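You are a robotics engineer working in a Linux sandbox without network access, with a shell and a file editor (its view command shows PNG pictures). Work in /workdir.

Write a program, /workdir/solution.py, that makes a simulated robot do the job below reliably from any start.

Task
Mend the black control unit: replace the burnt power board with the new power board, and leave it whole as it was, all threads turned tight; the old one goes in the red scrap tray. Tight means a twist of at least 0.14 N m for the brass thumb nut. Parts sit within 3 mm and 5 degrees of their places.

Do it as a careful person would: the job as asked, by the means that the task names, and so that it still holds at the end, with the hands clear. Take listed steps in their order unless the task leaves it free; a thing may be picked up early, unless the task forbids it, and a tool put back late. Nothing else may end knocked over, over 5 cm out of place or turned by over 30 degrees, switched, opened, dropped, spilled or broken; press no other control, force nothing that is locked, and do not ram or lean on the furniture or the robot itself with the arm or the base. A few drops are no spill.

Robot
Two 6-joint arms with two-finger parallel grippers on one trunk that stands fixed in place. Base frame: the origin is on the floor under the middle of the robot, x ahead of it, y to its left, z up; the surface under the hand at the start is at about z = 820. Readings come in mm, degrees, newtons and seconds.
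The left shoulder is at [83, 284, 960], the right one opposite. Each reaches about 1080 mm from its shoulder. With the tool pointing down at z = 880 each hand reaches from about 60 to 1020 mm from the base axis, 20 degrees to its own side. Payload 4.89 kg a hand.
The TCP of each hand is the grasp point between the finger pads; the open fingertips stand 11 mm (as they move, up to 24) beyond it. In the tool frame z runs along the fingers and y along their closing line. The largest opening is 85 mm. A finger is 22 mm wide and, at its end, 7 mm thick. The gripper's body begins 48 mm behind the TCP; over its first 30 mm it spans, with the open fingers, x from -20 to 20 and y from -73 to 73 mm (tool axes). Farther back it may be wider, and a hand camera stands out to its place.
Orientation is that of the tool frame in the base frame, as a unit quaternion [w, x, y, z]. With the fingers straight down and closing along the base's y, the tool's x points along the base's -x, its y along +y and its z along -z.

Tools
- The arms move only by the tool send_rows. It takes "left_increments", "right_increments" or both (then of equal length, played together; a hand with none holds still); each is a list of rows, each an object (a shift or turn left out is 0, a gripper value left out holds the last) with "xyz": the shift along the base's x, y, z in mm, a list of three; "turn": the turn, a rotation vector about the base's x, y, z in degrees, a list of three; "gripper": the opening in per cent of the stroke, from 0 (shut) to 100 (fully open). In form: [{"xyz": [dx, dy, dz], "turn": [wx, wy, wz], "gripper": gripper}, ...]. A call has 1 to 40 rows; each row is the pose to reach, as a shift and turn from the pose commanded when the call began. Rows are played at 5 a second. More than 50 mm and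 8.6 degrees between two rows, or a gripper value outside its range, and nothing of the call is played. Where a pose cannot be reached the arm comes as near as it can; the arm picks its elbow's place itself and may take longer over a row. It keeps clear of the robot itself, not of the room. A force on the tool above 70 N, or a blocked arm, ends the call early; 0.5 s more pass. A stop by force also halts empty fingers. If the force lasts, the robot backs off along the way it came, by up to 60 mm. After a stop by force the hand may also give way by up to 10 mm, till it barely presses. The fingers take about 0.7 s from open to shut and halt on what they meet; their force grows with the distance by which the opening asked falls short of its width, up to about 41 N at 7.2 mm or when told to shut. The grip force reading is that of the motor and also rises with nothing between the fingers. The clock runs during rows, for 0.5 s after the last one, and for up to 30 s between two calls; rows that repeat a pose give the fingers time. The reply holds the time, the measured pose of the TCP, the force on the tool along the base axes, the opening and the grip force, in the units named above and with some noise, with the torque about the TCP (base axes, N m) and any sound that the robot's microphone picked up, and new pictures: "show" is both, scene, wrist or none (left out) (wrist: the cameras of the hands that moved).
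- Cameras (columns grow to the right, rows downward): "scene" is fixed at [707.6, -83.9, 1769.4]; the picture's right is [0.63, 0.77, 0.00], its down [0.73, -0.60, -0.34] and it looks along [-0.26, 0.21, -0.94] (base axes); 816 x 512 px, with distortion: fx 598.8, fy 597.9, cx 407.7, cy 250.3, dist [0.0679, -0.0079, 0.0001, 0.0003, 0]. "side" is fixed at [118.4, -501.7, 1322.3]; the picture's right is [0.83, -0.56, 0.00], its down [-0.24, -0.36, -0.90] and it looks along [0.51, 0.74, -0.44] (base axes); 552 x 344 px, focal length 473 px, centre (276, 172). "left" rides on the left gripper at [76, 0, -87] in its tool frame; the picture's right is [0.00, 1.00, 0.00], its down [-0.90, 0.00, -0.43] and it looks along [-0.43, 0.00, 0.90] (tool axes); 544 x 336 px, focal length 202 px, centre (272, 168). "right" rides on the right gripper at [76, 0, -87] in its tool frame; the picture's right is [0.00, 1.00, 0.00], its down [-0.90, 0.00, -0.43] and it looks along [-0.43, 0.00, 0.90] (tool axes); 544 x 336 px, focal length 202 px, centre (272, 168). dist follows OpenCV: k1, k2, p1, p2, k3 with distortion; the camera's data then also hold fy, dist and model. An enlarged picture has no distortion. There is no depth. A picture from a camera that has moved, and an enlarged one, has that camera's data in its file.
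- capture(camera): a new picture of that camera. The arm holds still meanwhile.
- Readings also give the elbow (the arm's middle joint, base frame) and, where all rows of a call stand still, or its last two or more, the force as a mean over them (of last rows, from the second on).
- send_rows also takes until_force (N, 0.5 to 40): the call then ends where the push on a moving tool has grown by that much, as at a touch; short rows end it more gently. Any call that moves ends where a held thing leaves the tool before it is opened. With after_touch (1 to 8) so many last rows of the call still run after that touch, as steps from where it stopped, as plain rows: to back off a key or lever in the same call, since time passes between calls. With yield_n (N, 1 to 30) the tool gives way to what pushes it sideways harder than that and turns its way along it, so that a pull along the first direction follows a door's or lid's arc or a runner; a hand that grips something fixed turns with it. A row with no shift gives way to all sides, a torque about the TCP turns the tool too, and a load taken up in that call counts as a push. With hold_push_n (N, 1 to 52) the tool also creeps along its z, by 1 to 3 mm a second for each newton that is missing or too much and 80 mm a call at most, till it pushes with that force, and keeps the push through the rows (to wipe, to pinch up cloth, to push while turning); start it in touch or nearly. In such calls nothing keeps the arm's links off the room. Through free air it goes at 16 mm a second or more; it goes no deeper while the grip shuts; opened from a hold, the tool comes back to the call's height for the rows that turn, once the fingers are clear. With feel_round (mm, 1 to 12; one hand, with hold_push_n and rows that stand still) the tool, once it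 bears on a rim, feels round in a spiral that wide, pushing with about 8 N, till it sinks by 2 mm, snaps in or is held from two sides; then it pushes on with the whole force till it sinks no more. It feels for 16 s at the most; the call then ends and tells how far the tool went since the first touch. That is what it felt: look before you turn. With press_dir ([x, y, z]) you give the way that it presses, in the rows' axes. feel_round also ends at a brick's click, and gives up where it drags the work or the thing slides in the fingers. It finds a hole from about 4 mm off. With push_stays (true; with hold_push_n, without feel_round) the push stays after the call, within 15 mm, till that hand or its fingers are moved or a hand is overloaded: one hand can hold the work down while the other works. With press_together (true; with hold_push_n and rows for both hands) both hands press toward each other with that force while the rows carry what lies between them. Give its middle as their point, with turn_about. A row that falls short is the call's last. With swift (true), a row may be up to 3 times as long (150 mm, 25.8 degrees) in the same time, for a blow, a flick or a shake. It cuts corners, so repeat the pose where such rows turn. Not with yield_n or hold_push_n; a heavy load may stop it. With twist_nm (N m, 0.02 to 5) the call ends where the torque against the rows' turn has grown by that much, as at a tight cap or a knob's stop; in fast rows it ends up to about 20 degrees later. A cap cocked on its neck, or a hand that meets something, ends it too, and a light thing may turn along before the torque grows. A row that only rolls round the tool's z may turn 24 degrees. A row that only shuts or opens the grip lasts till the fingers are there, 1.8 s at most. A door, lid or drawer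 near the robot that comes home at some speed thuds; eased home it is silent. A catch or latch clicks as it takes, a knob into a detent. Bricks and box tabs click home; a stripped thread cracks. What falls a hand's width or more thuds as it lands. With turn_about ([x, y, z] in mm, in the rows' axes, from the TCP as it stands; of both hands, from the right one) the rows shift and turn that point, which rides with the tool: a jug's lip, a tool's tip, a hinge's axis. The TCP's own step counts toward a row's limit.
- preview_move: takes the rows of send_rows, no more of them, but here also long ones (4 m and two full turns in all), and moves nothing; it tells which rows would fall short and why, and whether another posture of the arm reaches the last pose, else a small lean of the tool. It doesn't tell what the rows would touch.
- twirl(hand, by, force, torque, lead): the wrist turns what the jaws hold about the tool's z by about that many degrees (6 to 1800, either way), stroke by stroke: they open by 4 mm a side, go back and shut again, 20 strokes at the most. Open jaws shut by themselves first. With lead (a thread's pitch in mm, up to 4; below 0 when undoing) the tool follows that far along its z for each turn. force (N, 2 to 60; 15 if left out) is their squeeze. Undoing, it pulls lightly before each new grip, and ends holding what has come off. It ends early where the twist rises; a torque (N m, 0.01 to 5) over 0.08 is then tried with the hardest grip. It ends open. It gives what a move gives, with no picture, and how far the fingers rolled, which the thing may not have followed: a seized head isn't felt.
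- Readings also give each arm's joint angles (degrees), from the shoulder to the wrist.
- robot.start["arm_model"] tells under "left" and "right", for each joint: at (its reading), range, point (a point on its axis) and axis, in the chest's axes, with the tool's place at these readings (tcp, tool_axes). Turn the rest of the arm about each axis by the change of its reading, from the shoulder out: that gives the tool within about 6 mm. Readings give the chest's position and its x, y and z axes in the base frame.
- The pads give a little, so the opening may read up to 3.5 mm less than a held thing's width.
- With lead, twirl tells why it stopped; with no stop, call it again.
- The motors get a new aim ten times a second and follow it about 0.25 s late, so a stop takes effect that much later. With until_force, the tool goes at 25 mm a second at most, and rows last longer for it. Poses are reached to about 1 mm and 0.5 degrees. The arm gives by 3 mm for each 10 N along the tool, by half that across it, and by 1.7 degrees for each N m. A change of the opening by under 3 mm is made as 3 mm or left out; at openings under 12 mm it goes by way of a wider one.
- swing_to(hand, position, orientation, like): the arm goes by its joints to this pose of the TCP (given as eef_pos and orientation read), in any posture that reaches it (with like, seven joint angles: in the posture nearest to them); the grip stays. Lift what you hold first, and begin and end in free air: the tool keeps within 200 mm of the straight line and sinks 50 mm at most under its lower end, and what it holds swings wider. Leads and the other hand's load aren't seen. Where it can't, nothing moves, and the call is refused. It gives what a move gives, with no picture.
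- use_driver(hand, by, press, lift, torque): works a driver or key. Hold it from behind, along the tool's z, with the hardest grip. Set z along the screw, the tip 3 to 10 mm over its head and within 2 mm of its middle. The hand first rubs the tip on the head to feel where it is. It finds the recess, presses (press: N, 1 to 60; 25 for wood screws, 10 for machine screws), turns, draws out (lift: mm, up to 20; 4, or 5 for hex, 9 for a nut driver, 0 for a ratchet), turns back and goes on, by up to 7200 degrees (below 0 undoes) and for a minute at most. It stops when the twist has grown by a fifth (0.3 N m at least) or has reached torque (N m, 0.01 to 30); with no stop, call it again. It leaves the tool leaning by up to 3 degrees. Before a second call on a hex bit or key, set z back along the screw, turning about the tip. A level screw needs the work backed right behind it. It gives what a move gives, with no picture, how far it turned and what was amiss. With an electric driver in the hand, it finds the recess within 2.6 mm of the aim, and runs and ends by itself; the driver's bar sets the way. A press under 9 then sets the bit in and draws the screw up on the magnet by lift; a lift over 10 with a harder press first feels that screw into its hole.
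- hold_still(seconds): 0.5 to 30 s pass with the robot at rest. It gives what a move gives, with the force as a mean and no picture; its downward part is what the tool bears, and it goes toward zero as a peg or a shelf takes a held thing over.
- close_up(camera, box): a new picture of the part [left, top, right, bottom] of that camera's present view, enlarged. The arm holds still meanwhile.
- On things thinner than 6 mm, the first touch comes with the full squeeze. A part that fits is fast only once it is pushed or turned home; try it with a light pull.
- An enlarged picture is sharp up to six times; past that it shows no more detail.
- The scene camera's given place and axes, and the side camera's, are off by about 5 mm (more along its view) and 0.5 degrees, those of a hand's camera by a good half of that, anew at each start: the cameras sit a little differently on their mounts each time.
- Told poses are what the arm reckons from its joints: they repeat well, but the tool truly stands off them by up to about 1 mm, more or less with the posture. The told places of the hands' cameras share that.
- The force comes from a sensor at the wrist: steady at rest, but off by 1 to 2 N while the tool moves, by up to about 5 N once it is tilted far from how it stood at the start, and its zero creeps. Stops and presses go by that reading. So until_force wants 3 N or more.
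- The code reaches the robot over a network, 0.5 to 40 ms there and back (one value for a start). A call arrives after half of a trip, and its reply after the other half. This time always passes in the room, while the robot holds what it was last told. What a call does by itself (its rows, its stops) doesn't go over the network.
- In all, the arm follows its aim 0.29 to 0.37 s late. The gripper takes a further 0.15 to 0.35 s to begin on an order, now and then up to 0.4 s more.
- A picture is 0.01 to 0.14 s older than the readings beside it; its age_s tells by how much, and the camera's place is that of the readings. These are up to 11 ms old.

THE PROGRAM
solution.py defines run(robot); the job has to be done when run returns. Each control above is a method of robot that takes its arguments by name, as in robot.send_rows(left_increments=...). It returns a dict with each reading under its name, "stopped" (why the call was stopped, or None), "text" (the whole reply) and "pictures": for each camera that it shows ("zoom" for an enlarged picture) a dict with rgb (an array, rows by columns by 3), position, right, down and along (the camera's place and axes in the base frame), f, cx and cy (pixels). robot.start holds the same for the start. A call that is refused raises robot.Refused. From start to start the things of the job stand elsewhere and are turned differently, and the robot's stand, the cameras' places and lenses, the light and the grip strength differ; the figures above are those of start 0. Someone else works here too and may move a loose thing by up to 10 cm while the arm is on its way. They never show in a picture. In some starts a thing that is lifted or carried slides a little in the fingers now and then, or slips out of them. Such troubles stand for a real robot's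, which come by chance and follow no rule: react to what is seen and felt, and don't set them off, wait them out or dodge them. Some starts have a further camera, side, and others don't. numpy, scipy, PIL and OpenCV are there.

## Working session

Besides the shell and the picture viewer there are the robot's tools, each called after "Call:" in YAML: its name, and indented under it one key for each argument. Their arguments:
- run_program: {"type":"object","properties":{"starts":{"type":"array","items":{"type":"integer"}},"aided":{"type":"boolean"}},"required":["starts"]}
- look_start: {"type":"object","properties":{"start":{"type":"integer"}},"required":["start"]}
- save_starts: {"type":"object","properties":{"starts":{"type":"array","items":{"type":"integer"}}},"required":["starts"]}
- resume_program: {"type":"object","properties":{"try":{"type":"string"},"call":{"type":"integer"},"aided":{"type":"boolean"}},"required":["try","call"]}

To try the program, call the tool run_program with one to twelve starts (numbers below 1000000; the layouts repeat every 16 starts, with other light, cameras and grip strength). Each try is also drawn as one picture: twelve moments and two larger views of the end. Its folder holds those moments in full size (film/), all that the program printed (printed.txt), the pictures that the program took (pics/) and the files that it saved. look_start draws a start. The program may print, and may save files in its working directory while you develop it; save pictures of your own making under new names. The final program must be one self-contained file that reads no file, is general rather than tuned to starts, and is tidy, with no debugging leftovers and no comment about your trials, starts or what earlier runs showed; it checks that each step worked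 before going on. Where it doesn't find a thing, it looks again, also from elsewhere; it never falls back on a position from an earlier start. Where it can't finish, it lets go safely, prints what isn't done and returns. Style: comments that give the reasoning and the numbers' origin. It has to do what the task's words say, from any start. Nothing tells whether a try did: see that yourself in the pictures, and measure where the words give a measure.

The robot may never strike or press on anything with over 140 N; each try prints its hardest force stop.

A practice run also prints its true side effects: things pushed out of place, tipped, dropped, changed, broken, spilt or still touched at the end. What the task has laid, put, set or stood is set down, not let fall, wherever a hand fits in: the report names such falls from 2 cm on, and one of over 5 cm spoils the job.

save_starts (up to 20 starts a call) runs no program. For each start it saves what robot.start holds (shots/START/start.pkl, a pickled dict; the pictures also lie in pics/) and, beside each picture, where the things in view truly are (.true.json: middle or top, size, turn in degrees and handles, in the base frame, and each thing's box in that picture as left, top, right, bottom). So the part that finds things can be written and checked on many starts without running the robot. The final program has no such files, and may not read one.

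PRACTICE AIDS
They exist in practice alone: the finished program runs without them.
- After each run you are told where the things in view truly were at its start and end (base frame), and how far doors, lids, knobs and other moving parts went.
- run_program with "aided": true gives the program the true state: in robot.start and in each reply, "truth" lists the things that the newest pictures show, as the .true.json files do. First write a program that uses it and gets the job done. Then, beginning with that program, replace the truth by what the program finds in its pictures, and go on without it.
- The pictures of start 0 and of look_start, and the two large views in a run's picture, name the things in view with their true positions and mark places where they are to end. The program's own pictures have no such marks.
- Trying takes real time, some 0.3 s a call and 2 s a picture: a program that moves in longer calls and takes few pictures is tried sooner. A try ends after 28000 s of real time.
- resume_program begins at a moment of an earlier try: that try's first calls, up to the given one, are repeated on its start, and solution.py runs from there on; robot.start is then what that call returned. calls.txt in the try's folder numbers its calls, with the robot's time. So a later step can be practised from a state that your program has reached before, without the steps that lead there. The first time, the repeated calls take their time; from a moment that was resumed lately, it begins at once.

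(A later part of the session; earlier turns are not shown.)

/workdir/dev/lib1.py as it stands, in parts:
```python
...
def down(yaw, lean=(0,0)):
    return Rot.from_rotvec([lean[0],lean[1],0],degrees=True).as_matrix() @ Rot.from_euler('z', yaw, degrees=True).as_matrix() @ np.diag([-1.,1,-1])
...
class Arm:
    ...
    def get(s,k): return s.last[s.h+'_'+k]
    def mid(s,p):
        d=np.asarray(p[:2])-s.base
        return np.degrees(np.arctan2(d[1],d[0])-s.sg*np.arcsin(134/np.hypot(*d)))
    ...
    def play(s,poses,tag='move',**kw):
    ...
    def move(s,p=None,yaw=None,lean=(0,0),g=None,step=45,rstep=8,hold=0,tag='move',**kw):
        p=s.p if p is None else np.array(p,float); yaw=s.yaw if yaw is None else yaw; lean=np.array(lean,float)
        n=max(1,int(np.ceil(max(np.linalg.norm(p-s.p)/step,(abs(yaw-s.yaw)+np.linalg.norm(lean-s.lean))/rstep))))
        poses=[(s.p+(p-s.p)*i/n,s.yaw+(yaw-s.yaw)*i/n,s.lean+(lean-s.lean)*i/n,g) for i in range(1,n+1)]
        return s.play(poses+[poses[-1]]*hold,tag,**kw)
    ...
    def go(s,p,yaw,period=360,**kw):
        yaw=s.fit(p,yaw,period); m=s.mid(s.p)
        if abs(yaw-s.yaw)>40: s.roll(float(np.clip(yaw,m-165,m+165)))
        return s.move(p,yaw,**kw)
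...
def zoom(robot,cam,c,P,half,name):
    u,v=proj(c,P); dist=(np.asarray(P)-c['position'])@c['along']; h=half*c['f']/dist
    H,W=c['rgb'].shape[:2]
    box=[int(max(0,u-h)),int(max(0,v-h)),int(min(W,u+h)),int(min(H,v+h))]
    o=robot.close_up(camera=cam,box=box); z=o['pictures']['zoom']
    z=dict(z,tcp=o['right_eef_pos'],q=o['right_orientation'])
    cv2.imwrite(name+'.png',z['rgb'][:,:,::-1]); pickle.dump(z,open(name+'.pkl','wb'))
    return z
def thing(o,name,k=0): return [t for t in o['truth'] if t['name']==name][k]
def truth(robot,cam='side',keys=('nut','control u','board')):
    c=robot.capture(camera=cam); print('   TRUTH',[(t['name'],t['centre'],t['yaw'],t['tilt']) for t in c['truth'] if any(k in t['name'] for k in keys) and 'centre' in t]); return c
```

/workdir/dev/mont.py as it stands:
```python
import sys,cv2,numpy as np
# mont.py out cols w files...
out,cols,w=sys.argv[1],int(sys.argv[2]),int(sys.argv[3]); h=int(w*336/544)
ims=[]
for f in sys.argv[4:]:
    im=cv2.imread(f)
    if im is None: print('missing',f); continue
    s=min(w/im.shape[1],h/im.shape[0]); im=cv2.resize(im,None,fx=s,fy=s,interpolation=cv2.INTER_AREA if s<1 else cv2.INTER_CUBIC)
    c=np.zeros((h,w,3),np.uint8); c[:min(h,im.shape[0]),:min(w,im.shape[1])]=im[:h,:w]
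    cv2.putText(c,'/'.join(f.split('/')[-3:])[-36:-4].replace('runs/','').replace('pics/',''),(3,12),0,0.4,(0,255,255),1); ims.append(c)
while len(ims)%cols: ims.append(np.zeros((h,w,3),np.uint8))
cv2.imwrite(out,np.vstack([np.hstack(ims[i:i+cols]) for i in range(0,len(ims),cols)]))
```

```bash
cd /workdir; cat runs/006_start0/printed.txt | cut -c1-200 | head -60
```

```text
roll t 1.9 p [ 599.9 -217.2 1148. ] yaw -133.8 [0.11 0.04] F [-0.3, 0.1, 0.5] M [-0.02, -0.04, 0.0] w 85.3 0.0 j7 141.1 
move t 4.4 p [646.9  91.4 940.2] yaw -133.8 [-0.04  0.11] F [-0.2, -0.3, 0.3] M [0.03, -0.04, 0.0] w 32.4 0.2 j7 165.1 
move t 5.2 p [647.1  90.9 897.9] yaw -133.9 [0.17 0.2 ] F [-0.4, -0.4, 0.1] M [0.05, -0.07, 0.02] w 32.4 0.1 j7 165.0 
shut t 6.5 p [647.   90.7 898.1] yaw -133.9 [0.11 0.04] F [-0.2, -0.8, 1.2] M [0.08, -0.09, 0.02] w 20.8 40.9 j7 165.0 
roll t 10.2 p [647.2  90.7 898.8] yaw 196.2 [0.11 0.02] F [0.0, -0.7, 0.6] M [0.09, -0.01, -0.01] w 20.8 41.0 j7 -165.1 
pull t 11.4 p [647.3  90.7 899.2] yaw 196.2 [0.32 0.16] F [0.2, -1.0, -4.1] M [0.17, 0.02, 0.01] w 20.8 40.5 j7 -165.2 
open t 13.0 p [647.2  90.8 899.2] yaw 196.2 [ 0.05 -0.34] F [-0.3, -0.4, 0.3] M [0.06, -0.04, 0.0] w 30.8 0.0 j7 -165.0 
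roll t 16.6 p [647.   90.9 899.3] yaw -133.7 [0.21 0.09] F [-0.3, -0.8, 0.4] M [0.11, -0.04, 0.01] w 30.8 0.1 j7 164.8 
shut t 17.9 p [646.9  90.8 899.5] yaw -133.7 [0.21 0.09] F [-0.1, -1.0, 0.4] M [0.12, -0.03, 0.0] w 20.8 15.7 j7 164.8 
roll t 21.6 p [646.8  90.9 900. ] yaw 196.1 [ 0.24 -0.08] F [0.0, -0.6, 0.6] M [0.04, 0.01, -0.01] w 20.8 15.9 j7 -165.0 
pull t 22.8 p [646.8  90.9 900. ] yaw 196.1 [0.23 0.03] F [-0.1, -0.5, -2.5] M [0.07, -0.03, 0.02] w 20.8 15.6 j7 -165.0 
open t 24.4 p [646.8  90.9 900. ] yaw 196.1 [0.23 0.03] F [-0.1, -0.8, 0.4] M [0.12, -0.03, 0.01] w 30.0 0.0 j7 -165.0 
roll t 28.1 p [646.7  91.  900.1] yaw -133.8 [-0.04  0.11] F [0.0, 0.4, 0.1] M [-0.05, -0.01, 0.0] w 30.0 0.0 j7 165.0 
shut t 29.4 p [646.7  91.  900.3] yaw -133.8 [0. 0.] F [0.2, 0.4, 0.1] M [-0.08, -0.01, 0.01] w 20.8 16.1 j7 165.0 
roll t 33.0 p [646.8  91.2 901.2] yaw 196.3 [0.1  0.13] F [0.3, -0.8, 0.9] M [0.08, 0.0, -0.02] w 20.8 15.9 j7 -165.1 
pull t 34.3 p [646.8  91.2 901.2] yaw 196.2 [0.1  0.13] F [0.0, -0.6, -2.5] M [0.08, -0.03, 0.0] w 20.8 15.9 j7 -165.1 
open t 35.8 p [646.8  91.2 901.2] yaw 196.2 [0.1  0.13] F [0.4, -0.4, 0.4] M [0.05, 0.05, 0.0] w 31.3 0.0 j7 -165.1 
roll t 39.5 p [646.7  91.2 901. ] yaw -133.9 [-0.09  0.21] F [-0.3, -0.5, 0.9] M [0.07, -0.05, -0.01] w 31.3 0.0 j7 165.0 
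shut t 41.0 p [646.6  91.2 901. ] yaw -134.0 [-0.09  0.21] F [0.0, -0.7, 0.4] M [0.1, -0.02, -0.02] w 20.5 15.5 j7 165.1 
roll t 44.6 p [646.7  91.3 901.7] yaw 196.0 [-0.24  0.08] F [-0.2, -0.1, 0.4] M [0.04, -0.03, -0.02] w 20.0 14.3 j7 -164.8 
pull t 45.9 p [646.7  91.3 901.7] yaw 196.0 [-0.24  0.08] F [0.0, -0.4, -2.8] M [0.01, -0.04, -0.01] w 20.0 15.3 j7 -164.8 
open t 47.4 p [646.7  91.3 901.7] yaw 196.0 [-0.24  0.08] F [0.0, -0.5, 0.0] M [0.06, -0.01, 0.0] w 30.5 0.0 j7 -164.8 
roll t 51.1 p [647.1  91.  901.6] yaw -133.9 [-0.09  0.21] F [0.2, -0.2, 0.2] M [0.02, 0.02, 0.01] w 30.5 0.1 j7 165.1 
shut t 52.6 p [647.   91.1 901.7] yaw -133.8 [-0.09  0.21] F [0.1, -0.1, 0.9] M [0.06, 0.08, 0.03] w 20.5 12.9 j7 165.0 
roll t 56.2 p [647.1  91.1 902.1] yaw 196.0 [0.23 0.03] F [0.8, -0.5, 0.5] M [0.06, 0.06, -0.02] w 20.0 12.3 j7 -164.9 
pull t 57.5 p [647.1  90.9 902.8] yaw 196.0 [0.21 0.15] F [0.8, -1.3, -3.5] M [0.14, 0.07, 0.0] w 20.0 12.3 j7 -164.9 
open t 59.0 p [647.   91.  902.9] yaw 196.0 [-0.08 -0.24] F [0.0, -0.6, 0.6] M [0.06, 0.0, -0.01] w 30.5 0.2 j7 -164.8 
roll t 62.7 p [646.7  91.  902.8] yaw -133.9 [-0.21 -0.09] F [0.2, -0.1, 0.3] M [0.01, 0.03, 0.0] w 30.5 0.1 j7 165.2 
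shut t 64.0 p [646.7  91.  902.9] yaw -133.9 [-0.21 -0.09] F [0.0, -0.4, 0.2] M [0.05, 0.0, 0.01] w 20.8 16.0 j7 165.2 
roll t 67.6 p [646.9  91.  903.7] yaw 196.1 [-0.02  0.11] F [0.1, 0.0, 0.9] M [0.03, 0.02, -0.02] w 20.0 14.6 j7 -165.0 
pull t 68.9 p [646.9  91.  903.7] yaw 196.2 [-0.02  0.11] F [0.1, -0.1, -1.9] M [0.02, 0.0, 0.02] w 20.0 14.7 j7 -165.0 
off
   TRUTH [('control unit case', [670.0, 37.0, 850.0], -67.0, 0), ('new power board', [493.0, -34.0, 831.0], -34.0, 0), ('control unit lid', [668.0, 43.0, 870.0], -67.0, 0), ('brass thumb nut', [647.0,
move t 70.0 p [647.8  90.6 940.2] yaw 196.1 [0.11 0.02] F [0.2, 0.5, 0.0] M [-0.08, 0.03, 0.0] w 15.9 0.1 j7 -165.1 stopped in row 1 (right hand): the held thing left the tool; the commanded pose is n
roll t 71.7 p [647.6  90.6 940.1] yaw 90.0 [ 0.08 -0.08] F [0.6, -0.3, 0.7] M [0.04, 0.08, 0.0] w 15.9 0.0 j7 -58.9 
move t 73.5 p [589.1 -90.2 940. ] yaw 90.2 [ 0.24 -0.08] F [0.0, -0.3, -0.3] M [0.03, 0.01, -0.01] w 15.9 0.0 j7 -70.6 
move t 74.6 p [589.8 -90.2 858.4] yaw 90.2 [0.16 0.  ] F [0.2, 0.0, 0.4] M [0.01, 0.04, 0.02] w 15.9 0.1 j7 -70.6 
touch t 76.6 p [589.6 -89.9 845.2] yaw 90.2 [ 0.08 -0.08] F [0.2, -0.3, 0.3] M [0.02, 0.03, 0.01] w 15.9 0.0 j7 -70.6 
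move t 78.1 p [589.5 -89.9 845.2] yaw 90.2 [ 0.08 -0.08] F [0.2, -0.3, 0.1] M [0.03, 0.04, 0.0] w 38.1 0.1 j7 -70.6 
move t 79.4 p [589.4 -90.  940.1] yaw 90.2 [ 0.08 -0.08] F [0.4, -0.6, -0.4] M [0.07, 0.06, -0.01] w 38.1 0.1 j7 -70.6 
roll t 82.0 p [589.7 -89.9 940.4] yaw -141.9 [-0.18  0.18] F [0.6, -0.1, 0.2] M [0.0, 0.08, -0.01] w 38.1 0.0 j7 161.5 
move t 83.3 p [688.8  -4.4 940. ] yaw -141.9 [-0.22  0.29] F [0.1, -0.3, 0.1] M [0.03, 0.01, 0.0] w 32.1 0.2 j7 165.2 
move t 84.2 p [688.   -3.8 906.1] yaw -141.9 [0.43 0.15] F [-3.4, 1.2, 17.3] M [0.29, 0.37, 0.05] w 33.2 3.6 j7 165.0 
shut t 85.6 p [689.3  -5.  907.8] yaw -141.8 [-0.07 -0.15] F [-2.5, -1.7, 20.3] M [0.04, 0.01, -0.03] w 0.0 31.0 j7 165.0 
roll t 87.5 p [690.9  -1.4 908.3] yaw -69.6 [ 0.59 -0.55] F [-0.1, -0.6, 2.3] M [0.02, 0.01, 0.0] w 0.0 31.7 j7 92.9 stopped in row 4 (right hand): the held thing left the tool; the commanded pose is 
pull t 88.7 p [690.8  -1.1 909. ] yaw -69.6 [-0.07 -0.09] F [0.5, -0.1, 0.6] M [0.01, 0.06, -0.01] w 0.0 31.9 j7 93.0 
off
   TRUTH [('control unit case', [669.0, 40.0, 850.0], -67.0, 0), ('new power board', [493.0, -34.0, 831.0], -34.0, 0), ('control unit lid', [666.0, 46.0, 870.0], -67.0, 0), ('brass thumb nut', [646.0,
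move t 89.6 p [691.2  -1.  939.9] yaw -69.6 [-0.04 -0.25] F [0.4, -0.5, 0.3] M [0.08, 0.06, -0.01] w 0.0 31.7 j7 93.0 
roll t 91.7 p [691.3  -1.1 939.2] yaw 89.9 [ 0.24 -0.08] F [0.0, -0.8, 0.5] M [0.1, -0.01, 0.0] w 0.0 32.4 j7 -66.6 
move t 93.2 p [ 625.  -120.1  939.2] yaw 89.8 [ 0.4  -0.24] F [0.1, -0.6, 0.5] M [0.07, 0.02, 0.0] w 0.0 31.8 j7 -74.0 
move t 94.2 p [ 625.  -120.1  857.4] yaw 89.8 [ 0.16 -0.  ] F [0.5, -0.4, 0.1] M [0.04, 0.06, 0.02] w 0.0 31.7 j7 -74.0 
touch t 96.3 p [ 625.4 -120.1  844.1] yaw 89.8 [ 0.24 -0.08] F [0.5, 0.0, 1.0] M [-0.01, 0.08, 0.01] w 0.0 32.1 j7 -74.0 
move t 97.8 p [ 625.4 -120.1  844.1] yaw 90.3 [ 0.24 -0.08] F [0.3, -0.3, 1.0] M [0.04, 0.05, 0.02] w 38.1 0.0 j7 -74.5 
move t 99.0 p [ 625.1 -120.2  939. ] yaw 90.3 [ 0.24 -0.08] F [0.7, -0.9, 0.1] M [0.11, 0.12, 0.0] w 38.1 0.1 j7 -74.5 
   TRUTH [('control unit case', [669.0, 40.0, 850.0], -67.0, 0), ('new power board', [493.0, -34.0, 831.0], -34.0, 0), ('control unit lid', [666.0, 46.0, 870.0], -67.0, 0), ('brass thumb nut', [646.0,
roll t 101.1 p [ 625.  -120.1  939.1] yaw -67.2 [-0.03 -0.25] F [0.4, -0.2, 0.0] M [0.03, 0.06, 0.0] w 38.1 0.2 j7 83.0 
move t 102.6 p [665.5  45.9 929.2] yaw -67.2 [-0.13 -0.19] F [0.3, -0.4, 0.3] M [0.06, 0.03, 0.0] w 85.3 0.0 j7 94.6 
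Traceback (most recent call last):
```

```bash
cd /workdir; cat runs/006_start0/calls.txt | sed -n '40,48p'; ls runs/006_start0/film runs/006_start0/pics
```

```text
40 82.0 s send_rows
41 83.3 s send_rows
42 84.2 s send_rows
43 85.6 s send_rows
44 87.5 s send_rows
45 88.7 s send_rows
46 88.8 s capture
47 89.6 s send_rows
48 91.7 s send_rows
runs/006_start0/film:
00_0s.png
01_11s.png
02_17s.png
03_28s.png
04_40s.png
05_45s.png
06_56s.png
07_63s.png
08_75s.png
09_87s.png
10_93s.png
11_103s.png

runs/006_start0/pics:
000_left.json
000_left.png
000_right.json
000_right.png
000_scene.json
000_scene.png
000_side.json
000_side.png
044_side.json
044_side.png
045_right.json
045_right.png
061_side.json
061_side.png
062_right.json
062_right.png
071_side.json
071_side.png
073_right.json
073_right.png
074_zoom.json
074_zoom.png
```

View /workdir/runs/006_start0/film.png

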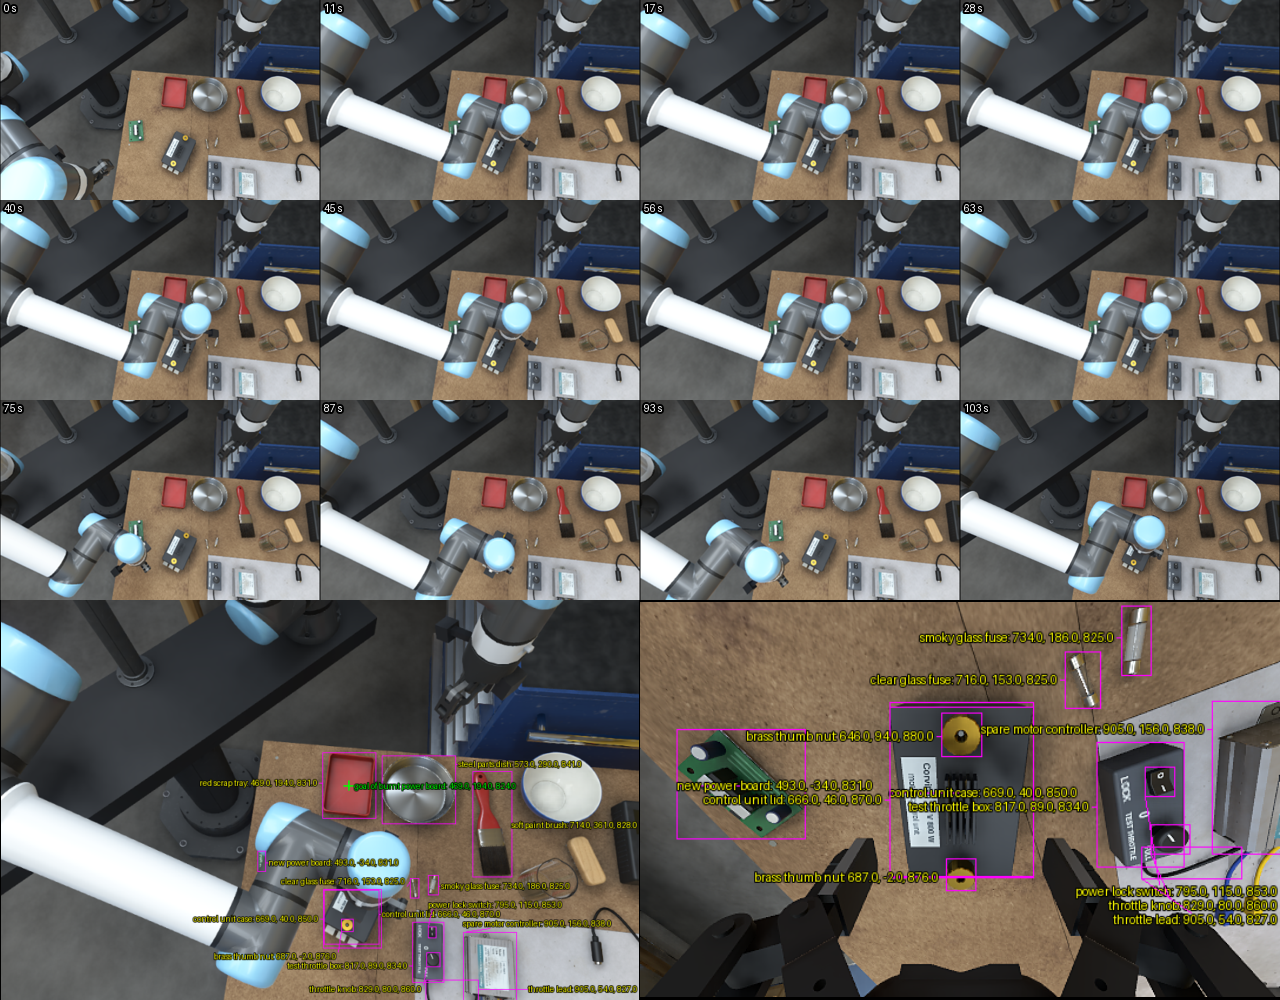

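```bash
cd /workdir; sed -i "s/    z=dict(z,tcp=o\['right_eef_pos'\],q=o\['right_orientation'\])//" dev/lib1.py; grep -n TRUTH runs/006_start0/printed.txt | head -1; cat > dev/e6.py <<'EOF'
def run(robot):
    A=Arm(robot,'right')
    n=np.array([689,-5,880.])
    c=truth(robot,'right'); zoom(robot,'right',c['pictures']['right'],n,40,'z0')
    c=truth(robot,'side'); zoom(robot,'side',c['pictures']['side'],n,50,'z1')
    A.move([689,-5,912])
    o=A.move([689,-5,898],step=2,until_force=3,show='wrist'); zoom(robot,'right',o['pictures']['right'],n,40,'z2')
    c=truth(robot,'side'); zoom(robot,'side',c['pictures']['side'],n,50,'z3')
EOF
cat dev/lib1.py dev/e6.py > solution.py
```

```text
33:   TRUTH [('control unit case', [670.0, 37.0, 850.0], -67.0, 0), ('new power board', [493.0, -34.0, 831.0], -34.0, 0), ('control unit lid', [668.0, 43.0, 870.0], -67.0, 0), ('brass thumb nut', [647.0, 91.0, 880.0], 107.0, 0), ('brass thumb nut', [689.0, -4.0, 875.0], -67.0, 0)]
```

Call:
resume_program:
  try: "006_start0"
  call: 41
  aided: true

```text
start 0: the program ran to its end; ended at 86 s after 9 calls; force stops 0; side effects: ctl nut1 is still touched; picture: runs/007_start0/film.png
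truly, at the start (base frame, mm): control unit case middle [671.0, 37.0, 850.0], turned -67.0 degrees; new power board middle [493.0, -34.0, 831.0], turned -34.0 degrees; control unit lid middle [668.0, 43.0, 870.0], turned -67.0 degrees; brass thumb nut middle [647.0, 91.0, 875.0], turned -67.0 degrees; brass thumb nut middle [689.0, -5.0, 875.0], turned -67.0 degrees; ctl scrap top [469.0, 194.0, 824.0], turned -47.0 degrees; steel parts dish middle [573.0, 290.0, 841.0], turned -45.0 degrees; soft paint brush middle [714.0, 361.0, 828.0], turned -37.0 degrees; red scrap tray middle [469.0, 194.0, 831.0], turned -47.0 degrees; wash bowl middle [753.0, 499.0, 854.0], turned -45.0 degrees; smoky glass fuse middle [734.0, 186.0, 825.0], turned -59.0 degrees; clear glass fuse middle [716.0, 153.0, 825.0], turned -33.0 degrees; lab beaker middle [863.0, 340.0, 867.0], turned -45.0 degrees; power lock switch middle [795.0, 115.0, 853.0], turned to -13.0 degrees (shut -13.0, open 13.0); scrubbing brush middle [887.0, 442.0, 837.0], turned -25.0 degrees
truly, at the end (base frame, mm): control unit case middle [666.0, 44.0, 850.0], turned -67.0 degrees; new power board middle [493.0, -34.0, 831.0], turned -34.0 degrees; control unit lid middle [664.0, 50.0, 870.0], turned -67.0 degrees; brass thumb nut middle [644.0, 98.0, 880.0], turned 106.0 degrees; brass thumb nut middle [684.0, 2.0, 875.0], turned -67.0 degrees; ctl scrap top [469.0, 194.0, 824.0], turned -47.0 degrees; power lock switch middle [795.0, 115.0, 853.0], turned to -13.0 degrees (shut -13.0, open 13.0); throttle knob middle [829.0, 80.0, 860.0], turned to 0.0 degrees (shut 0.0, open 230.0); test throttle box middle [817.0, 89.0, 834.0], turned -45.0 degrees; clear glass fuse middle [716.0, 153.0, 825.0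], turned -33.0 degrees; smoky glass fuse middle [734.0, 186.0, 825.0], turned -59.0 degrees; throttle lead middle [905.0, 54.0, 827.0]; steel parts dish middle [573.0, 290.0, 841.0], turned -45.0 degrees; spare motor controller middle [905.0, 156.0, 838.0], turned -45.0 degrees; spare blue output wire middle [966.0, 67.0, 828.0]; red scrap tray middle [469.0, 194.0, 831.0], turned -47.0 degrees
truly, parts that move: power lock switch turns from -13 (shut) to 13 (open) degrees: -13 at the start, -13 to -13 on the way, -13 at the end; throttle knob turns from 0 (shut) to 230 (open) degrees: 0 at the start, 0 to 0 on the way, 0 at the end
   TRUTH [('control unit case', [666.0, 44.0, 850.0], -67.0, 0), ('new power board', [493.0, -34.0, 831.0], -34.0, 0), ('control unit lid', [664.0, 50.0, 870.0], -67.0, 0), ('brass thumb nut', [644.0, 98.0, 880.0], 106.0, 0), ('brass thumb nut', [684.0, 2.0, 875.0], -67.0, 0)]
   TRUTH [('control unit case', [666.0, 44.0, 850.0], -67.0, 0), ('new power board', [493.0, -34.0, 831.0], -34.0, 0), ('control unit lid', [664.0, 50.0, 870.0], -67.0, 0), ('brass thumb nut', [644.0, 98.0, 880.0], 106.0, 0), ('brass thumb nut', [684.0, 2.0, 875.0], -67.0, 0)]
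move t 84.3 p [688.9  -6.1 912.5] yaw -141.9 [ 0.29 -0.14] F [0.6, 0.1, 0.2] M [-0.01, 0.07, 0.02] w 32.1 0.2 j7 165.0 
move t 85.9 p [688.7  -5.2 907.1] yaw -141.9 [ 0.29 -0.14] F [0.2, -0.5, 1.4] M [0.06, 0.06, 0.02] w 32.1 0.2 j7 165.0 stopped in row 5 (right hand): the force on the tool changed by as much as was asked; the 
   TRUTH [('control unit case', [666.0, 44.0, 850.0], -67.0, 0), ('new power board', [493.0, -34.0, 831.0], -34.0, 0), ('control unit lid', [664.0, 50.0, 870.0], -67.0, 0), ('brass thumb nut', [644.0, 98.0, 880.0], 106.0, 0), ('brass thumb nut', [684.0, 2.0, 875.0], -67.0, 0)]
```

```bash
cd /workdir; python3 dev/mont.py dev/a.png 2 600 runs/007_start0/z[0-3].png
```

```text
(no output)
```

View /workdir/dev/a.png

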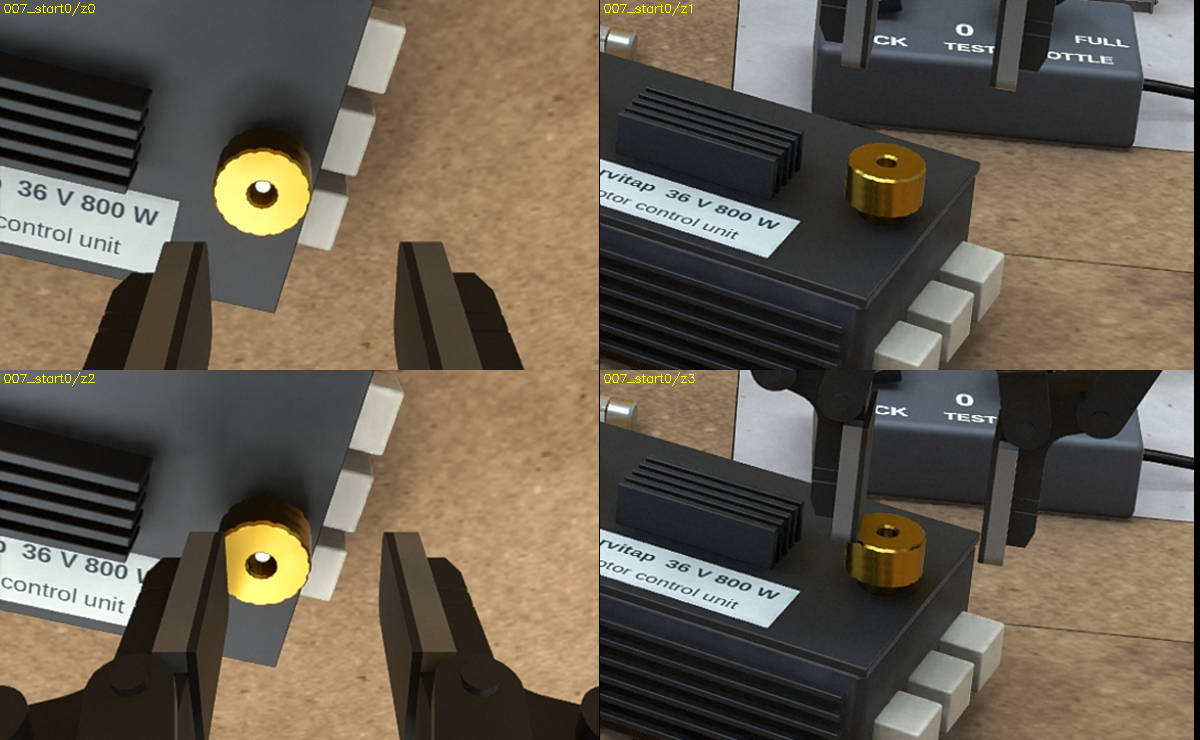

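```bash
cd /workdir; cat >> dev/lib1.py <<'EOF'
def rolls(p,y0,y1,dz=0):
    n=int(np.ceil(abs(y1-y0)/23.8)); Z=np.zeros(2)
    return [(p+[0,0,dz*i/n],y0+(y1-y0)*i/n,Z,None) for i in range(1,n+1)]
def unscrew(A):
    m=A.mid(A.p); Z=np.zeros(2); p=A.p.copy(); a,b=m-166,m+166
    for k in range(10):
        poses=[]
        if k: poses+=[(p,b,Z,None),(p,b,Z,36)]+rolls(p,b,a)
        poses+=[(p,a,Z,0 if k==0 else 19)]+rolls(p,a,b,0.92)
        p=p+[0,0,0.92]
        poses+=[(p+[0,0,2],b,Z,None)]*3
        o=A.play(poses,'stroke')
        if A.get('force')[2]>-1.2: print('off after',k+1); return
def look(A,P,half,name):
    o=A.r.capture(camera=A.h); c=o['pictures'][A.h]
    z=zoom(A.r,A.h,c,P,half,name)
    pickle.dump(dict(z,tcp=A.get('eef_pos'),q=A.get('orientation'),full=c),open(name+'.pkl','wb'))
    return o
EOF
cat > dev/e7.py <<'EOF'
def run(robot):
    s=robot.start
    A=Arm(robot,'right')
    lid=thing(s,'control unit lid'); cc=np.array(lid['centre'])
    m=A.mid(cc)
    for i,(dy,h,off) in enumerate([(0,930,-30),(-80,925,-40),(-160,935,-30),(80,925,-40),(160,960,0)]):
        A.go(np.r_[cc[:2],h]+down(m+dy)[:,0]*off,m+dy,hold=1); look(A,cc,70,'cal%d'%i)
    for k,sp in enumerate([(590,-90),(625,-120)]):
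        c=truth(robot,'right')
        n=np.array(sorted([t['centre'] for t in c['truth'] if 'nut' in t['name'] and t['centre'][2]>860],key=lambda c:c[0])[0])
        m=A.mid(n)
        A.go([n[0],n[1],920],m-166,g=45)
        A.move([n[0],n[1],898])
        unscrew(A)
        A.move(A.p+[0,0,12],step=4,until_force=4,hold=1); look(A,A.p-[0,0,20],25,'nutheld%d'%k)
        A.move([A.p[0],A.p[1],930])
        A.go([*sp,930],170)
        A.move([*sp,855])
        A.move([*sp,845],step=2,until_force=3,tag='touch')
        A.move(g=45); A.move([*sp,930]);  look(A,[*sp,837],25,'nutdown%d'%k)
        A.go(np.r_[cc[:2],940],170)
    c=truth(robot)
    lid=thing(c,'control unit lid'); cc=np.array(lid['centre'])
    o=A.go(cc+[0,0,60],lid['yaw'],g=100,hold=1)
    look(A,cc,70,'lid')
    A.move(g=40)
    A.move([cc[0],cc[1],894])
    A.move(g=0,hold=1)
    look(A,A.p-[0,0,27],70,'lidgrip')
    o=A.move(A.p+[0,0,15],step=3,hold=2)
    look(A,A.p-[0,0,27],70,'lidheld')
    o=A.move(A.p+[0,0,25],step=10)
    c=truth(robot); zoom(robot,'side',c['pictures']['side'],cc+[0,0,15],70,'z_lidside')
    A.go([690,-140,935],-45)
    A.move([690,-140,855])
    A.move([690,-140,845],step=2,until_force=3,tag='touch')
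    A.move(g=45); A.move([690,-140,935],hold=1); look(A,[690,-140,826],70,'liddown')
    c=truth(robot); zoom(robot,'side',c['pictures']['side'],cc-[0,0,15],60,'z_openside')
    c=truth(robot,'scene'); zoom(robot,'scene',c['pictures']['scene'],cc-[0,0,15],80,'z_openscene'); print(c['truth'])
    o=A.go(cc+[0,0,50]+down(lid['yaw'])[:,0]*-20,lid['yaw'],g=100,hold=1)
    look(A,cc-[0,0,15],65,'open1')
    o=A.go(cc+[0,0,50]+down(lid['yaw']+90)[:,0]*-55,lid['yaw']+90,g=100,hold=1)
    look(A,cc-[0,0,15],55,'open2')
EOF
cat dev/lib1.py dev/e7.py > solution.py
```

```text
(no output)
```

Call:
run_program:
  starts: [0]
  aided: true

```text
start 0: the program ran to its end; ended at 187 s after 99 calls; force stops 0; side effects: none; picture: runs/008_start0/film.png
truly, at the start (base frame, mm): control unit case middle [671.0, 37.0, 850.0], turned -67.0 degrees; new power board middle [493.0, -34.0, 831.0], turned -34.0 degrees; control unit lid middle [668.0, 43.0, 870.0], turned -67.0 degrees; brass thumb nut middle [647.0, 91.0, 875.0], turned -67.0 degrees; brass thumb nut middle [689.0, -5.0, 875.0], turned -67.0 degrees; ctl scrap top [469.0, 194.0, 824.0], turned -47.0 degrees; steel parts dish middle [573.0, 290.0, 841.0], turned -45.0 degrees; soft paint brush middle [714.0, 361.0, 828.0], turned -37.0 degrees; red scrap tray middle [469.0, 194.0, 831.0], turned -47.0 degrees; wash bowl middle [753.0, 499.0, 854.0], turned -45.0 degrees; smoky glass fuse middle [734.0, 186.0, 825.0], turned -59.0 degrees; clear glass fuse middle [716.0, 153.0, 825.0], turned -33.0 degrees; lab beaker middle [863.0, 340.0, 867.0], turned -45.0 degrees; power lock switch middle [795.0, 115.0, 853.0], turned to -13.0 degrees (shut -13.0, open 13.0); scrubbing brush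 middle [887.0, 442.0, 837.0], turned -25.0 degrees
truly, at the end (base frame, mm): control unit case middle [671.0, 37.0, 850.0], turned -66.0 degrees; new power board middle [493.0, -34.0, 831.0], turned -34.0 degrees; control unit lid middle [689.0, -140.0, 836.0], turned -45.0 degrees; blue logic board middle [668.0, 43.0, 854.0], turned -66.0 degrees; brass thumb nut middle [590.0, -90.0, 828.0], turned 69.0 degrees; brass thumb nut middle [625.0, -119.0, 829.0], turned 77.0 degrees; ctl scrap top [469.0, 194.0, 824.0], turned -47.0 degrees; power lock switch middle [795.0, 115.0, 853.0], turned to -13.0 degrees (shut -13.0, open 13.0); clear glass fuse middle [716.0, 153.0, 825.0], turned -33.0 degrees; throttle knob middle [829.0, 80.0, 860.0], turned to 0.0 degrees (shut 0.0, open 230.0); test throttle box middle [817.0, 89.0, 834.0], turned -45.0 degrees; smoky glass fuse middle [734.0, 186.0, 825.0], turned -59.0 degrees; throttle lead middle [905.0, 54.0, 827.0]; spare motor controller middle [905.0, 156.0, 838.0], turned -45.0 degrees; steel parts dish middle [573.0, 290.0, 841.0], turned -45.0 degrees; spare blue output wire middle [966.0, 67.0, 828.0]
truly, parts that move: power lock switch turns from -13 (shut) to 13 (open) degrees: -13 at the start, -13 to -13 on the way, -13 at the end; throttle knob turns from 0 (shut) to 230 (open) degrees: 0 at the start, 0 to 0 on the way, 0 at the end
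control unit lid', 'centre': [689.0, -140.0, 836.0], 'size': [130.0, 84.0, 19.0], 'yaw': -45.0, 'tilt': 8, 'foot_top_z': [818.0, 855.0]}, {'name': 'blue logic board', 'centre': [668.0, 43.0, 854.0], 'size': [118.0, 60.0, 14.0], 'yaw': -66.0, 'tilt': 0, 'foot_top_z': [847.0, 862.0]}, {'name': 'brass thumb nut', 'centre': [590.0, -90.0, 828.0], 'size': [20.0, 21.0, 17.0], 'yaw': 69.0, 'tilt': 0, 'foot_top_z': [820.0, 837.0]}, {'name': 'brass thumb nut', 'centre': [625.0, -119.0, 829.0], 'size': [20.0, 21.0, 17.0], 'yaw': 77.0, 'tilt': 0, 'foot_top_z': [820.0, 837.0]}, {'name': 'burnt power board', 'centre': [668.0, 43.0, 835.0], 'size': [84.0, 58.0, 22.0], 'yaw': -66.0, 'tilt': 0, 'foot_top_z': [824.0, 846.0]}, {'name': 'ctl scrap', 'top': [469.0, 194.0, 824.0], 'size': [129.0, 94.0], 'yaw': -47.0}, {'name': 'steel parts dish', 'centre': [573.0, 290.0, 841.0], 'size': [150.0, 146.0, 42.0], 'yaw': -45.0, 'tilt': 0, 'foot_top_z': [820.0, 862.0]}, {'name': 'throttle knob', 'centre': [829.0, 80.0, 860.0], 'handles': [[829.0, 80.0, 863.0]], 'moves': 'turns', 'axis': [0.0, 0.0, -1.0], 'pivot': [829.0, 80.0, 849.0], 'now': 0.0, 'shut_open': [0.0, 230.0]}, {'name': 'test throttle box', 'centre': [817.0, 89.0, 834.0], 'size': [100.0, 50.0, 28.0], 'yaw': -45.0, 'tilt': 0, 'foot_top_z': [820.0, 848.0]}, {'name': 'power lock switch', 'centre': [795.0, 115.0, 853.0], 'moves': 'turns', 'axis': [0.71, 0.71, 0.0], 'pivot': [795.0, 114.0, 850.0], 'now': -13.0, 'shut_open': [-13.0, 13.0]}, {'name': 'throttle lead', 'centre': [905.0, 54.0, 827.0], 'corners': [[925.0, 103.0, 836.0], [852.0, 53.0, 831.0], [892.0, 28.0, 824.0], [932.0, 68.0, 826.0]], 'top_z': 836.0}, {'name': 'soft paint brush', 'centre': [714.0, 361.0, 828.0], 'size': [220.0, 51.0, 17.0], 'yaw': -37.0, 'tilt': 0, 'foot_top_z':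 [820.0, 837.0], 'handles': [[663.0, 400.0, 828.0]]}, {'name': 'clear glass fuse', 'centre': [716.0, 153.0, 825.0], 'size': [38.0, 10.0, 10.0], 'yaw': -33.0, 'tilt': 0, 'foot_top_z': [820.0, 830.0]}, {'name': 'red scrap tray', 'centre': [469.0, 194.0, 831.0], 'size': [135.0, 100.0, 22.0], 'yaw': -47.0, 'tilt': 0, 'foot_top_z': [820.0, 842.0]}]
move t 183.7 p [674.3  25.9 919.8] yaw -66.0 [-0.28 -0.23] F [0.3, -0.6, 0.3] M [0.09, 0.04, 0.0] w 85.3 0.1 j7 91.9 
roll t 185.2 p [674.4  24.6 919.7] yaw 23.9 [ 0.27 -0.18] F [0.4, -0.5, 0.3] M [0.06, 0.06, -0.02] w 85.3 0.1 j7 1.7 
move t 186.5 p [716.5  65.6 919.7] yaw 23.8 [ 0.27 -0.18] F [0.0, -0.9, 0.6] M [0.12, 0.0, -0.01] w 85.3 0.1 j7 3.2
```

```bash
cd /workdir; cat runs/008_start0/printed.txt | grep -v '^roll' | cut -c1-170 | head -70
```

```text
move t 2.7 p [694.4  56.8 929.7] yaw 27.2 [ 0.14 -0.08] F [-0.3, -0.5, -0.1] M [0.07, -0.06, 0.0] w 85.3 0.1 j7 -0.1 
move t 5.5 p [692.   11.3 925.3] yaw -52.7 [-0.05 -0.1 ] F [-0.2, -0.5, 0.3] M [0.07, -0.03, 0.01] w 85.3 0.2 j7 76.9 
move t 8.3 p [647.9  20.8 935. ] yaw -132.8 [-0.2   0.16] F [0.0, -0.6, -0.5] M [0.1, 0.0, 0.0] w 85.3 0.0 j7 159.2 
move t 12.4 p [655.8  81.4 925.1] yaw 107.2 [-0.02  0.16] F [-0.3, -1.2, 0.7] M [0.17, -0.05, -0.01] w 85.3 0.0 j7 -77.1 
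move t 15.2 p [668.   42.8 960.2] yaw 187.1 [-0.12  0.11] F [-0.6, -0.3, 0.5] M [0.05, -0.08, -0.01] w 85.3 0.0 j7 -159.9 
   TRUTH [('control unit case', [671.0, 37.0, 850.0], -67.0, 0), ('new power board', [493.0, -34.0, 831.0], -34.0, 0), ('control unit lid', [668.0, 43.0, 870.0], -67.0, 0
move t 20.5 p [646.6  90.9 920.2] yaw -134.9 [-0.04  0.11] F [-0.4, -0.5, 0.3] M [0.08, -0.05, 0.0] w 38.3 0.0 j7 166.1 
move t 21.4 p [646.8  91.  900.3] yaw -135.0 [-0.11 -0.04] F [-1.1, -0.1, 3.5] M [-0.04, -0.04, -0.01] w 38.3 0.0 j7 166.1 
stroke t 26.1 p [646.8  90.8 899.8] yaw 197.0 [-0.02  0.11] F [0.4, -1.1, -3.9] M [0.19, 0.08, 0.01] w 20.8 40.8 j7 -165.9 
stroke t 34.7 p [646.9  91.  900.8] yaw 197.1 [-0.03  0.23] F [0.2, -0.9, -3.8] M [0.08, 0.04, 0.0] w 20.8 20.0 j7 -166.0 
stroke t 43.4 p [646.9  90.8 901.6] yaw 197.2 [-0.05  0.34] F [-0.1, -0.6, -3.7] M [0.01, 0.0, -0.02] w 20.5 18.9 j7 -166.2 
stroke t 52.1 p [646.9  90.9 902.1] yaw 197.1 [0.21 0.15] F [0.5, -0.7, -4.0] M [0.06, 0.03, 0.01] w 20.0 18.7 j7 -166.2 
stroke t 60.8 p [646.8  90.9 903. ] yaw 196.9 [0.32 0.16] F [0.8, -0.7, -3.9] M [0.05, 0.08, 0.01] w 20.8 19.2 j7 -165.9 
stroke t 69.4 p [646.8  90.6 904.1] yaw 197.1 [0.1  0.13] F [0.5, -1.0, -3.6] M [0.11, 0.06, -0.01] w 20.8 20.1 j7 -166.1 
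stroke t 78.1 p [647.2  91.1 906.2] yaw 196.9 [-0.03  0.23] F [0.8, -0.4, -0.5] M [0.05, 0.11, 0.0] w 20.8 19.5 j7 -165.8 
off after 7
move t 79.5 p [647.2  91.3 918.8] yaw 196.9 [-0.03  0.23] F [0.8, -0.5, -0.4] M [0.06, 0.1, 0.0] w 20.8 19.5 j7 -165.8 
move t 80.5 p [646.9  91.2 929.9] yaw 196.9 [-0.03  0.23] F [0.5, -0.1, 0.2] M [0.01, 0.08, 0.0] w 20.8 19.5 j7 -165.8 
move t 82.1 p [589.7 -90.2 929.9] yaw 169.9 [ 0.46 -0.04] F [0.4, 0.5, 0.1] M [-0.07, 0.07, 0.0] w 20.8 19.5 j7 -150.5 
move t 83.2 p [589.6 -90.1 855.1] yaw 170.0 [-0.12 -0.1 ] F [0.2, -0.4, 0.1] M [0.06, 0.03, 0.0] w 20.8 19.5 j7 -150.4 
touch t 84.4 p [589.9 -90.  852.3] yaw 170.0 [-0.12 -0.1 ] F [0.6, -0.2, 0.9] M [0.02, 0.08, 0.01] w 20.8 19.7 j7 -150.4 stopped in row 4 (right hand): the force on the t
move t 86.0 p [589.9 -90.  852.3] yaw 170.0 [-0.12 -0.1 ] F [0.8, -0.3, 0.2] M [0.03, 0.12, 0.0] w 38.1 0.0 j7 -150.4 
move t 87.0 p [589.8 -90.2 930. ] yaw 169.9 [0.25 0.21] F [0.2, -0.3, 0.6] M [0.02, 0.03, 0.0] w 38.1 0.0 j7 -150.6 
move t 88.7 p [667.7  43.2 939.5] yaw 170.0 [0.13 0.22] F [0.3, -0.3, 0.4] M [0.03, 0.03, -0.01] w 38.1 0.1 j7 -142.8 
   TRUTH [('control unit case', [670.0, 37.0, 850.0], -66.0, 0), ('new power board', [493.0, -34.0, 831.0], -34.0, 0), ('control unit lid', [668.0, 43.0, 870.0], -66.0, 0
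move t 93.2 p [688.7  -4.4 920.1] yaw -142.9 [0.11 0.4 ] F [0.4, 0.0, 0.6] M [-0.01, 0.07, 0.01] w 38.1 0.1 j7 166.1 
move t 94.1 p [688.8  -4.1 898.2] yaw -142.9 [-0.    0.36] F [0.4, -0.6, 0.4] M [0.07, 0.05, 0.03] w 38.1 0.1 j7 166.0 
stroke t 99.0 p [689.4  -4.  899.4] yaw 189.2 [-0.03  0.34] F [0.6, 0.0, -4.4] M [-0.09, 0.1, 0.02] w 20.8 40.0 j7 -166.0 
stroke t 108.1 p [689.2  -4.  900.4] yaw 189.3 [0.1  0.24] F [0.1, 0.0, -3.8] M [0.04, 0.03, -0.02] w 20.5 19.6 j7 -166.1 
stroke t 116.5 p [689.2  -4.1 901.8] yaw 189.3 [0.11 0.01] F [0.5, 0.0, -3.5] M [-0.01, 0.08, 0.0] w 20.0 18.4 j7 -166.1 
stroke t 125.2 p [689.4  -4.1 902. ] yaw 189.1 [0.21 0.25] F [0.4, 0.4, -4.0] M [-0.01, 0.08, 0.02] w 20.8 19.8 j7 -165.8 
stroke t 133.9 p [689.3  -3.8 902.9] yaw 189.2 [0.09 0.35] F [0.1, -0.1, -3.9] M [-0.01, 0.02, 0.01] w 20.8 19.8 j7 -166.0 
stroke t 142.6 p [688.8  -4.3 904. ] yaw 189.1 [0.09 0.35] F [0.8, 0.0, -4.1] M [0.0, 0.12, 0.01] w 20.8 19.8 j7 -165.9 
stroke t 151.2 p [688.9  -4.1 906.5] yaw 188.9 [-0.03  0.34] F [0.1, -0.5, -0.3] M [0.06, 0.02, 0.0] w 20.5 19.3 j7 -165.8 
off after 7
move t 152.7 p [689.2  -4.1 918.4] yaw 188.9 [-0.03  0.34] F [0.6, -0.2, -0.5] M [0.02, 0.1, -0.01] w 20.5 19.8 j7 -165.8 
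move t 153.6 p [689.1  -4.3 929.9] yaw 188.9 [-0.03  0.34] F [-0.2, -0.1, -0.4] M [0.01, -0.02, 0.0] w 20.5 19.2 j7 -165.8 
move t 154.9 p [ 625.1 -120.   930.3] yaw 170.0 [0.25 0.21] F [0.9, -0.5, 0.3] M [0.05, 0.14, 0.0] w 20.5 19.2 j7 -154.3 
move t 155.9 p [ 624.8 -120.   854.8] yaw 170.1 [0.13 0.22] F [0.5, -0.6, 0.5] M [0.07, 0.08, 0.01] w 20.5 19.3 j7 -154.3 
touch t 157.2 p [ 625.4 -120.   851.8] yaw 170.1 [0.13 0.22] F [0.3, -0.4, 0.6] M [0.05, 0.06, 0.02] w 20.5 19.3 j7 -154.3 stopped in row 4 (right hand): the force on the
move t 158.7 p [ 625.3 -120.   851.8] yaw 170.1 [-0.13 -0.22] F [0.3, -0.4, 0.6] M [0.04, 0.04, 0.02] w 38.3 0.0 j7 -154.2 
move t 159.8 p [ 624.9 -120.   930.2] yaw 170.1 [-0.13 -0.22] F [0.1, -0.8, 0.2] M [0.1, 0.02, -0.01] w 38.3 0.0 j7 -154.2 
move t 162.2 p [668.   42.6 940.1] yaw 170.1 [-0.13 -0.22] F [0.6, -0.7, 0.7] M [0.09, 0.09, 0.0] w 38.3 0.1 j7 -142.9 
   TRUTH [('control unit case', [671.0, 37.0, 850.0], -66.0, 0), ('new power board', [493.0, -34.0, 831.0], -34.0, 0), ('control unit lid', [668.0, 43.0, 870.0], -66.0, 0
move t 167.1 p [667.7  42.6 929.9] yaw -66.4 [0.13 0.19] F [-0.1, -0.7, 0.3] M [0.1, -0.02, 0.01] w 85.3 0.0 j7 93.5 
move t 168.8 p [667.7  42.6 929.9] yaw -66.4 [0.13 0.19] F [-0.2, -0.7, 0.5] M [0.09, -0.03, 0.02] w 34.3 0.0 j7 93.5 
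move t 169.7 p [668.4  42.9 894.4] yaw -66.4 [0.13 0.19] F [0.6, -0.8, 0.7] M [0.1, 0.08, 0.01] w 34.3 0.0 j7 93.5 
move t 171.7 p [668.5  42.9 894.3] yaw -66.4 [0.13 0.19] F [0.4, -0.9, 0.8] M [0.14, 0.04, 0.0] w 20.5 40.8 j7 93.5 
move t 173.9 p [667.8  42.8 909. ] yaw -66.4 [0.03 0.25] F [0.6, -0.3, -0.4] M [0.04, 0.1, 0.0] w 20.5 40.8 j7 93.5 
move t 175.2 p [667.9  42.9 934.6] yaw -66.4 [0.13 0.19] F [0.1, -0.5, -0.9] M [0.06, 0.03, -0.01] w 20.5 41.3 j7 93.5 
   TRUTH [('control unit case', [671.0, 37.0, 850.0], -66.0, 0), ('new power board', [493.0, -34.0, 831.0], -34.0, 0), ('control unit lid', [668.0, 43.0, 911.0], -66.0, 0
move t 176.9 p [ 689.4 -140.   935.8] yaw -44.9 [ 0.11 -0.04] F [0.9, -0.5, -1.0] M [0.06, 0.14, -0.01] w 20.5 40.9 j7 57.7 
move t 178.0 p [ 691.3 -140.5  859.8] yaw -44.8 [0.28 0.38] F [1.9, -3.0, 9.4] M [0.12, 0.44, 0.11] w 20.5 40.8 j7 57.4 
touch t 179.0 p [ 691.2 -140.3  860. ] yaw -44.9 [0.19 0.17] F [1.4, -1.8, 1.9] M [0.11, 0.27, 0.07] w 20.5 40.8 j7 57.5 stopped in row 2 (right hand): the force on the t
move t 180.5 p [ 690.1 -139.9  859.1] yaw -45.4 [-0.19 -0.17] F [0.6, -0.6, 0.7] M [0.08, 0.09, 0.0] w 38.9 0.1 j7 58.2 
move t 181.8 p [ 688.5 -139.8  934.8] yaw -45.4 [-0.19 -0.17] F [0.2, -0.4, 0.2] M [0.04, 0.03, -0.01] w 38.9 0.1 j7 58.2 
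   TRUTH [('control unit case', [671.0, 37.0, 850.0], -66.0, 0), ('new power board', [493.0, -34.0, 831.0], -34.0, 0), ('control unit lid', [689.0, -140.0, 836.0], -45.0,
   TRUTH [('control unit case', [671.0, 37.0, 850.0], -66.0, 0), ('new power board', [493.0, -34.0, 831.0], -34.0, 0), ('control unit lid', [689.0, -140.0, 836.0], -45.0,
[{'name': 'control unit case', 'centre': [671.0, 37.0, 850.0], 'size': [143.0, 84.0, 60.0], 'yaw': -66.0, 'tilt': 0, 'foot_top_z': [820.0, 880.0]}, {'name': 'new power bo
move t 183.7 p [674.3  25.9 919.8] yaw -66.0 [-0.28 -0.23] F [0.3, -0.6, 0.3] M [0.09, 0.04, 0.0] w 85.3 0.1 j7 91.9 
move t 186.5 p [716.5  65.6 919.7] yaw 23.8 [ 0.27 -0.18] F [0.0, -0.9, 0.6] M [0.12, 0.0, -0.01] w 85.3 0.1 j7 3.2 
```

```bash
cd /workdir/runs/008_start0; python3 ../../dev/mont.py ../../dev/a.png 2 800 open1.png open2.png z_openside.png z_openscene.png;  python3 ../../dev/mont.py ../../dev/b.png 3 540 lidgrip.png lidheld.png z_lidside.png nutheld0.png nutdown0.png liddown.png; tail -12 calls.txt
```

```text
88 181.8 s close_up
89 181.9 s capture
90 181.9 s close_up
91 181.9 s capture
92 182.0 s close_up
93 183.7 s send_rows
94 183.7 s capture
95 183.7 s close_up
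96 185.2 s send_rows
97 186.5 s send_rows
98 186.5 s capture
99 186.5 s close_up
```

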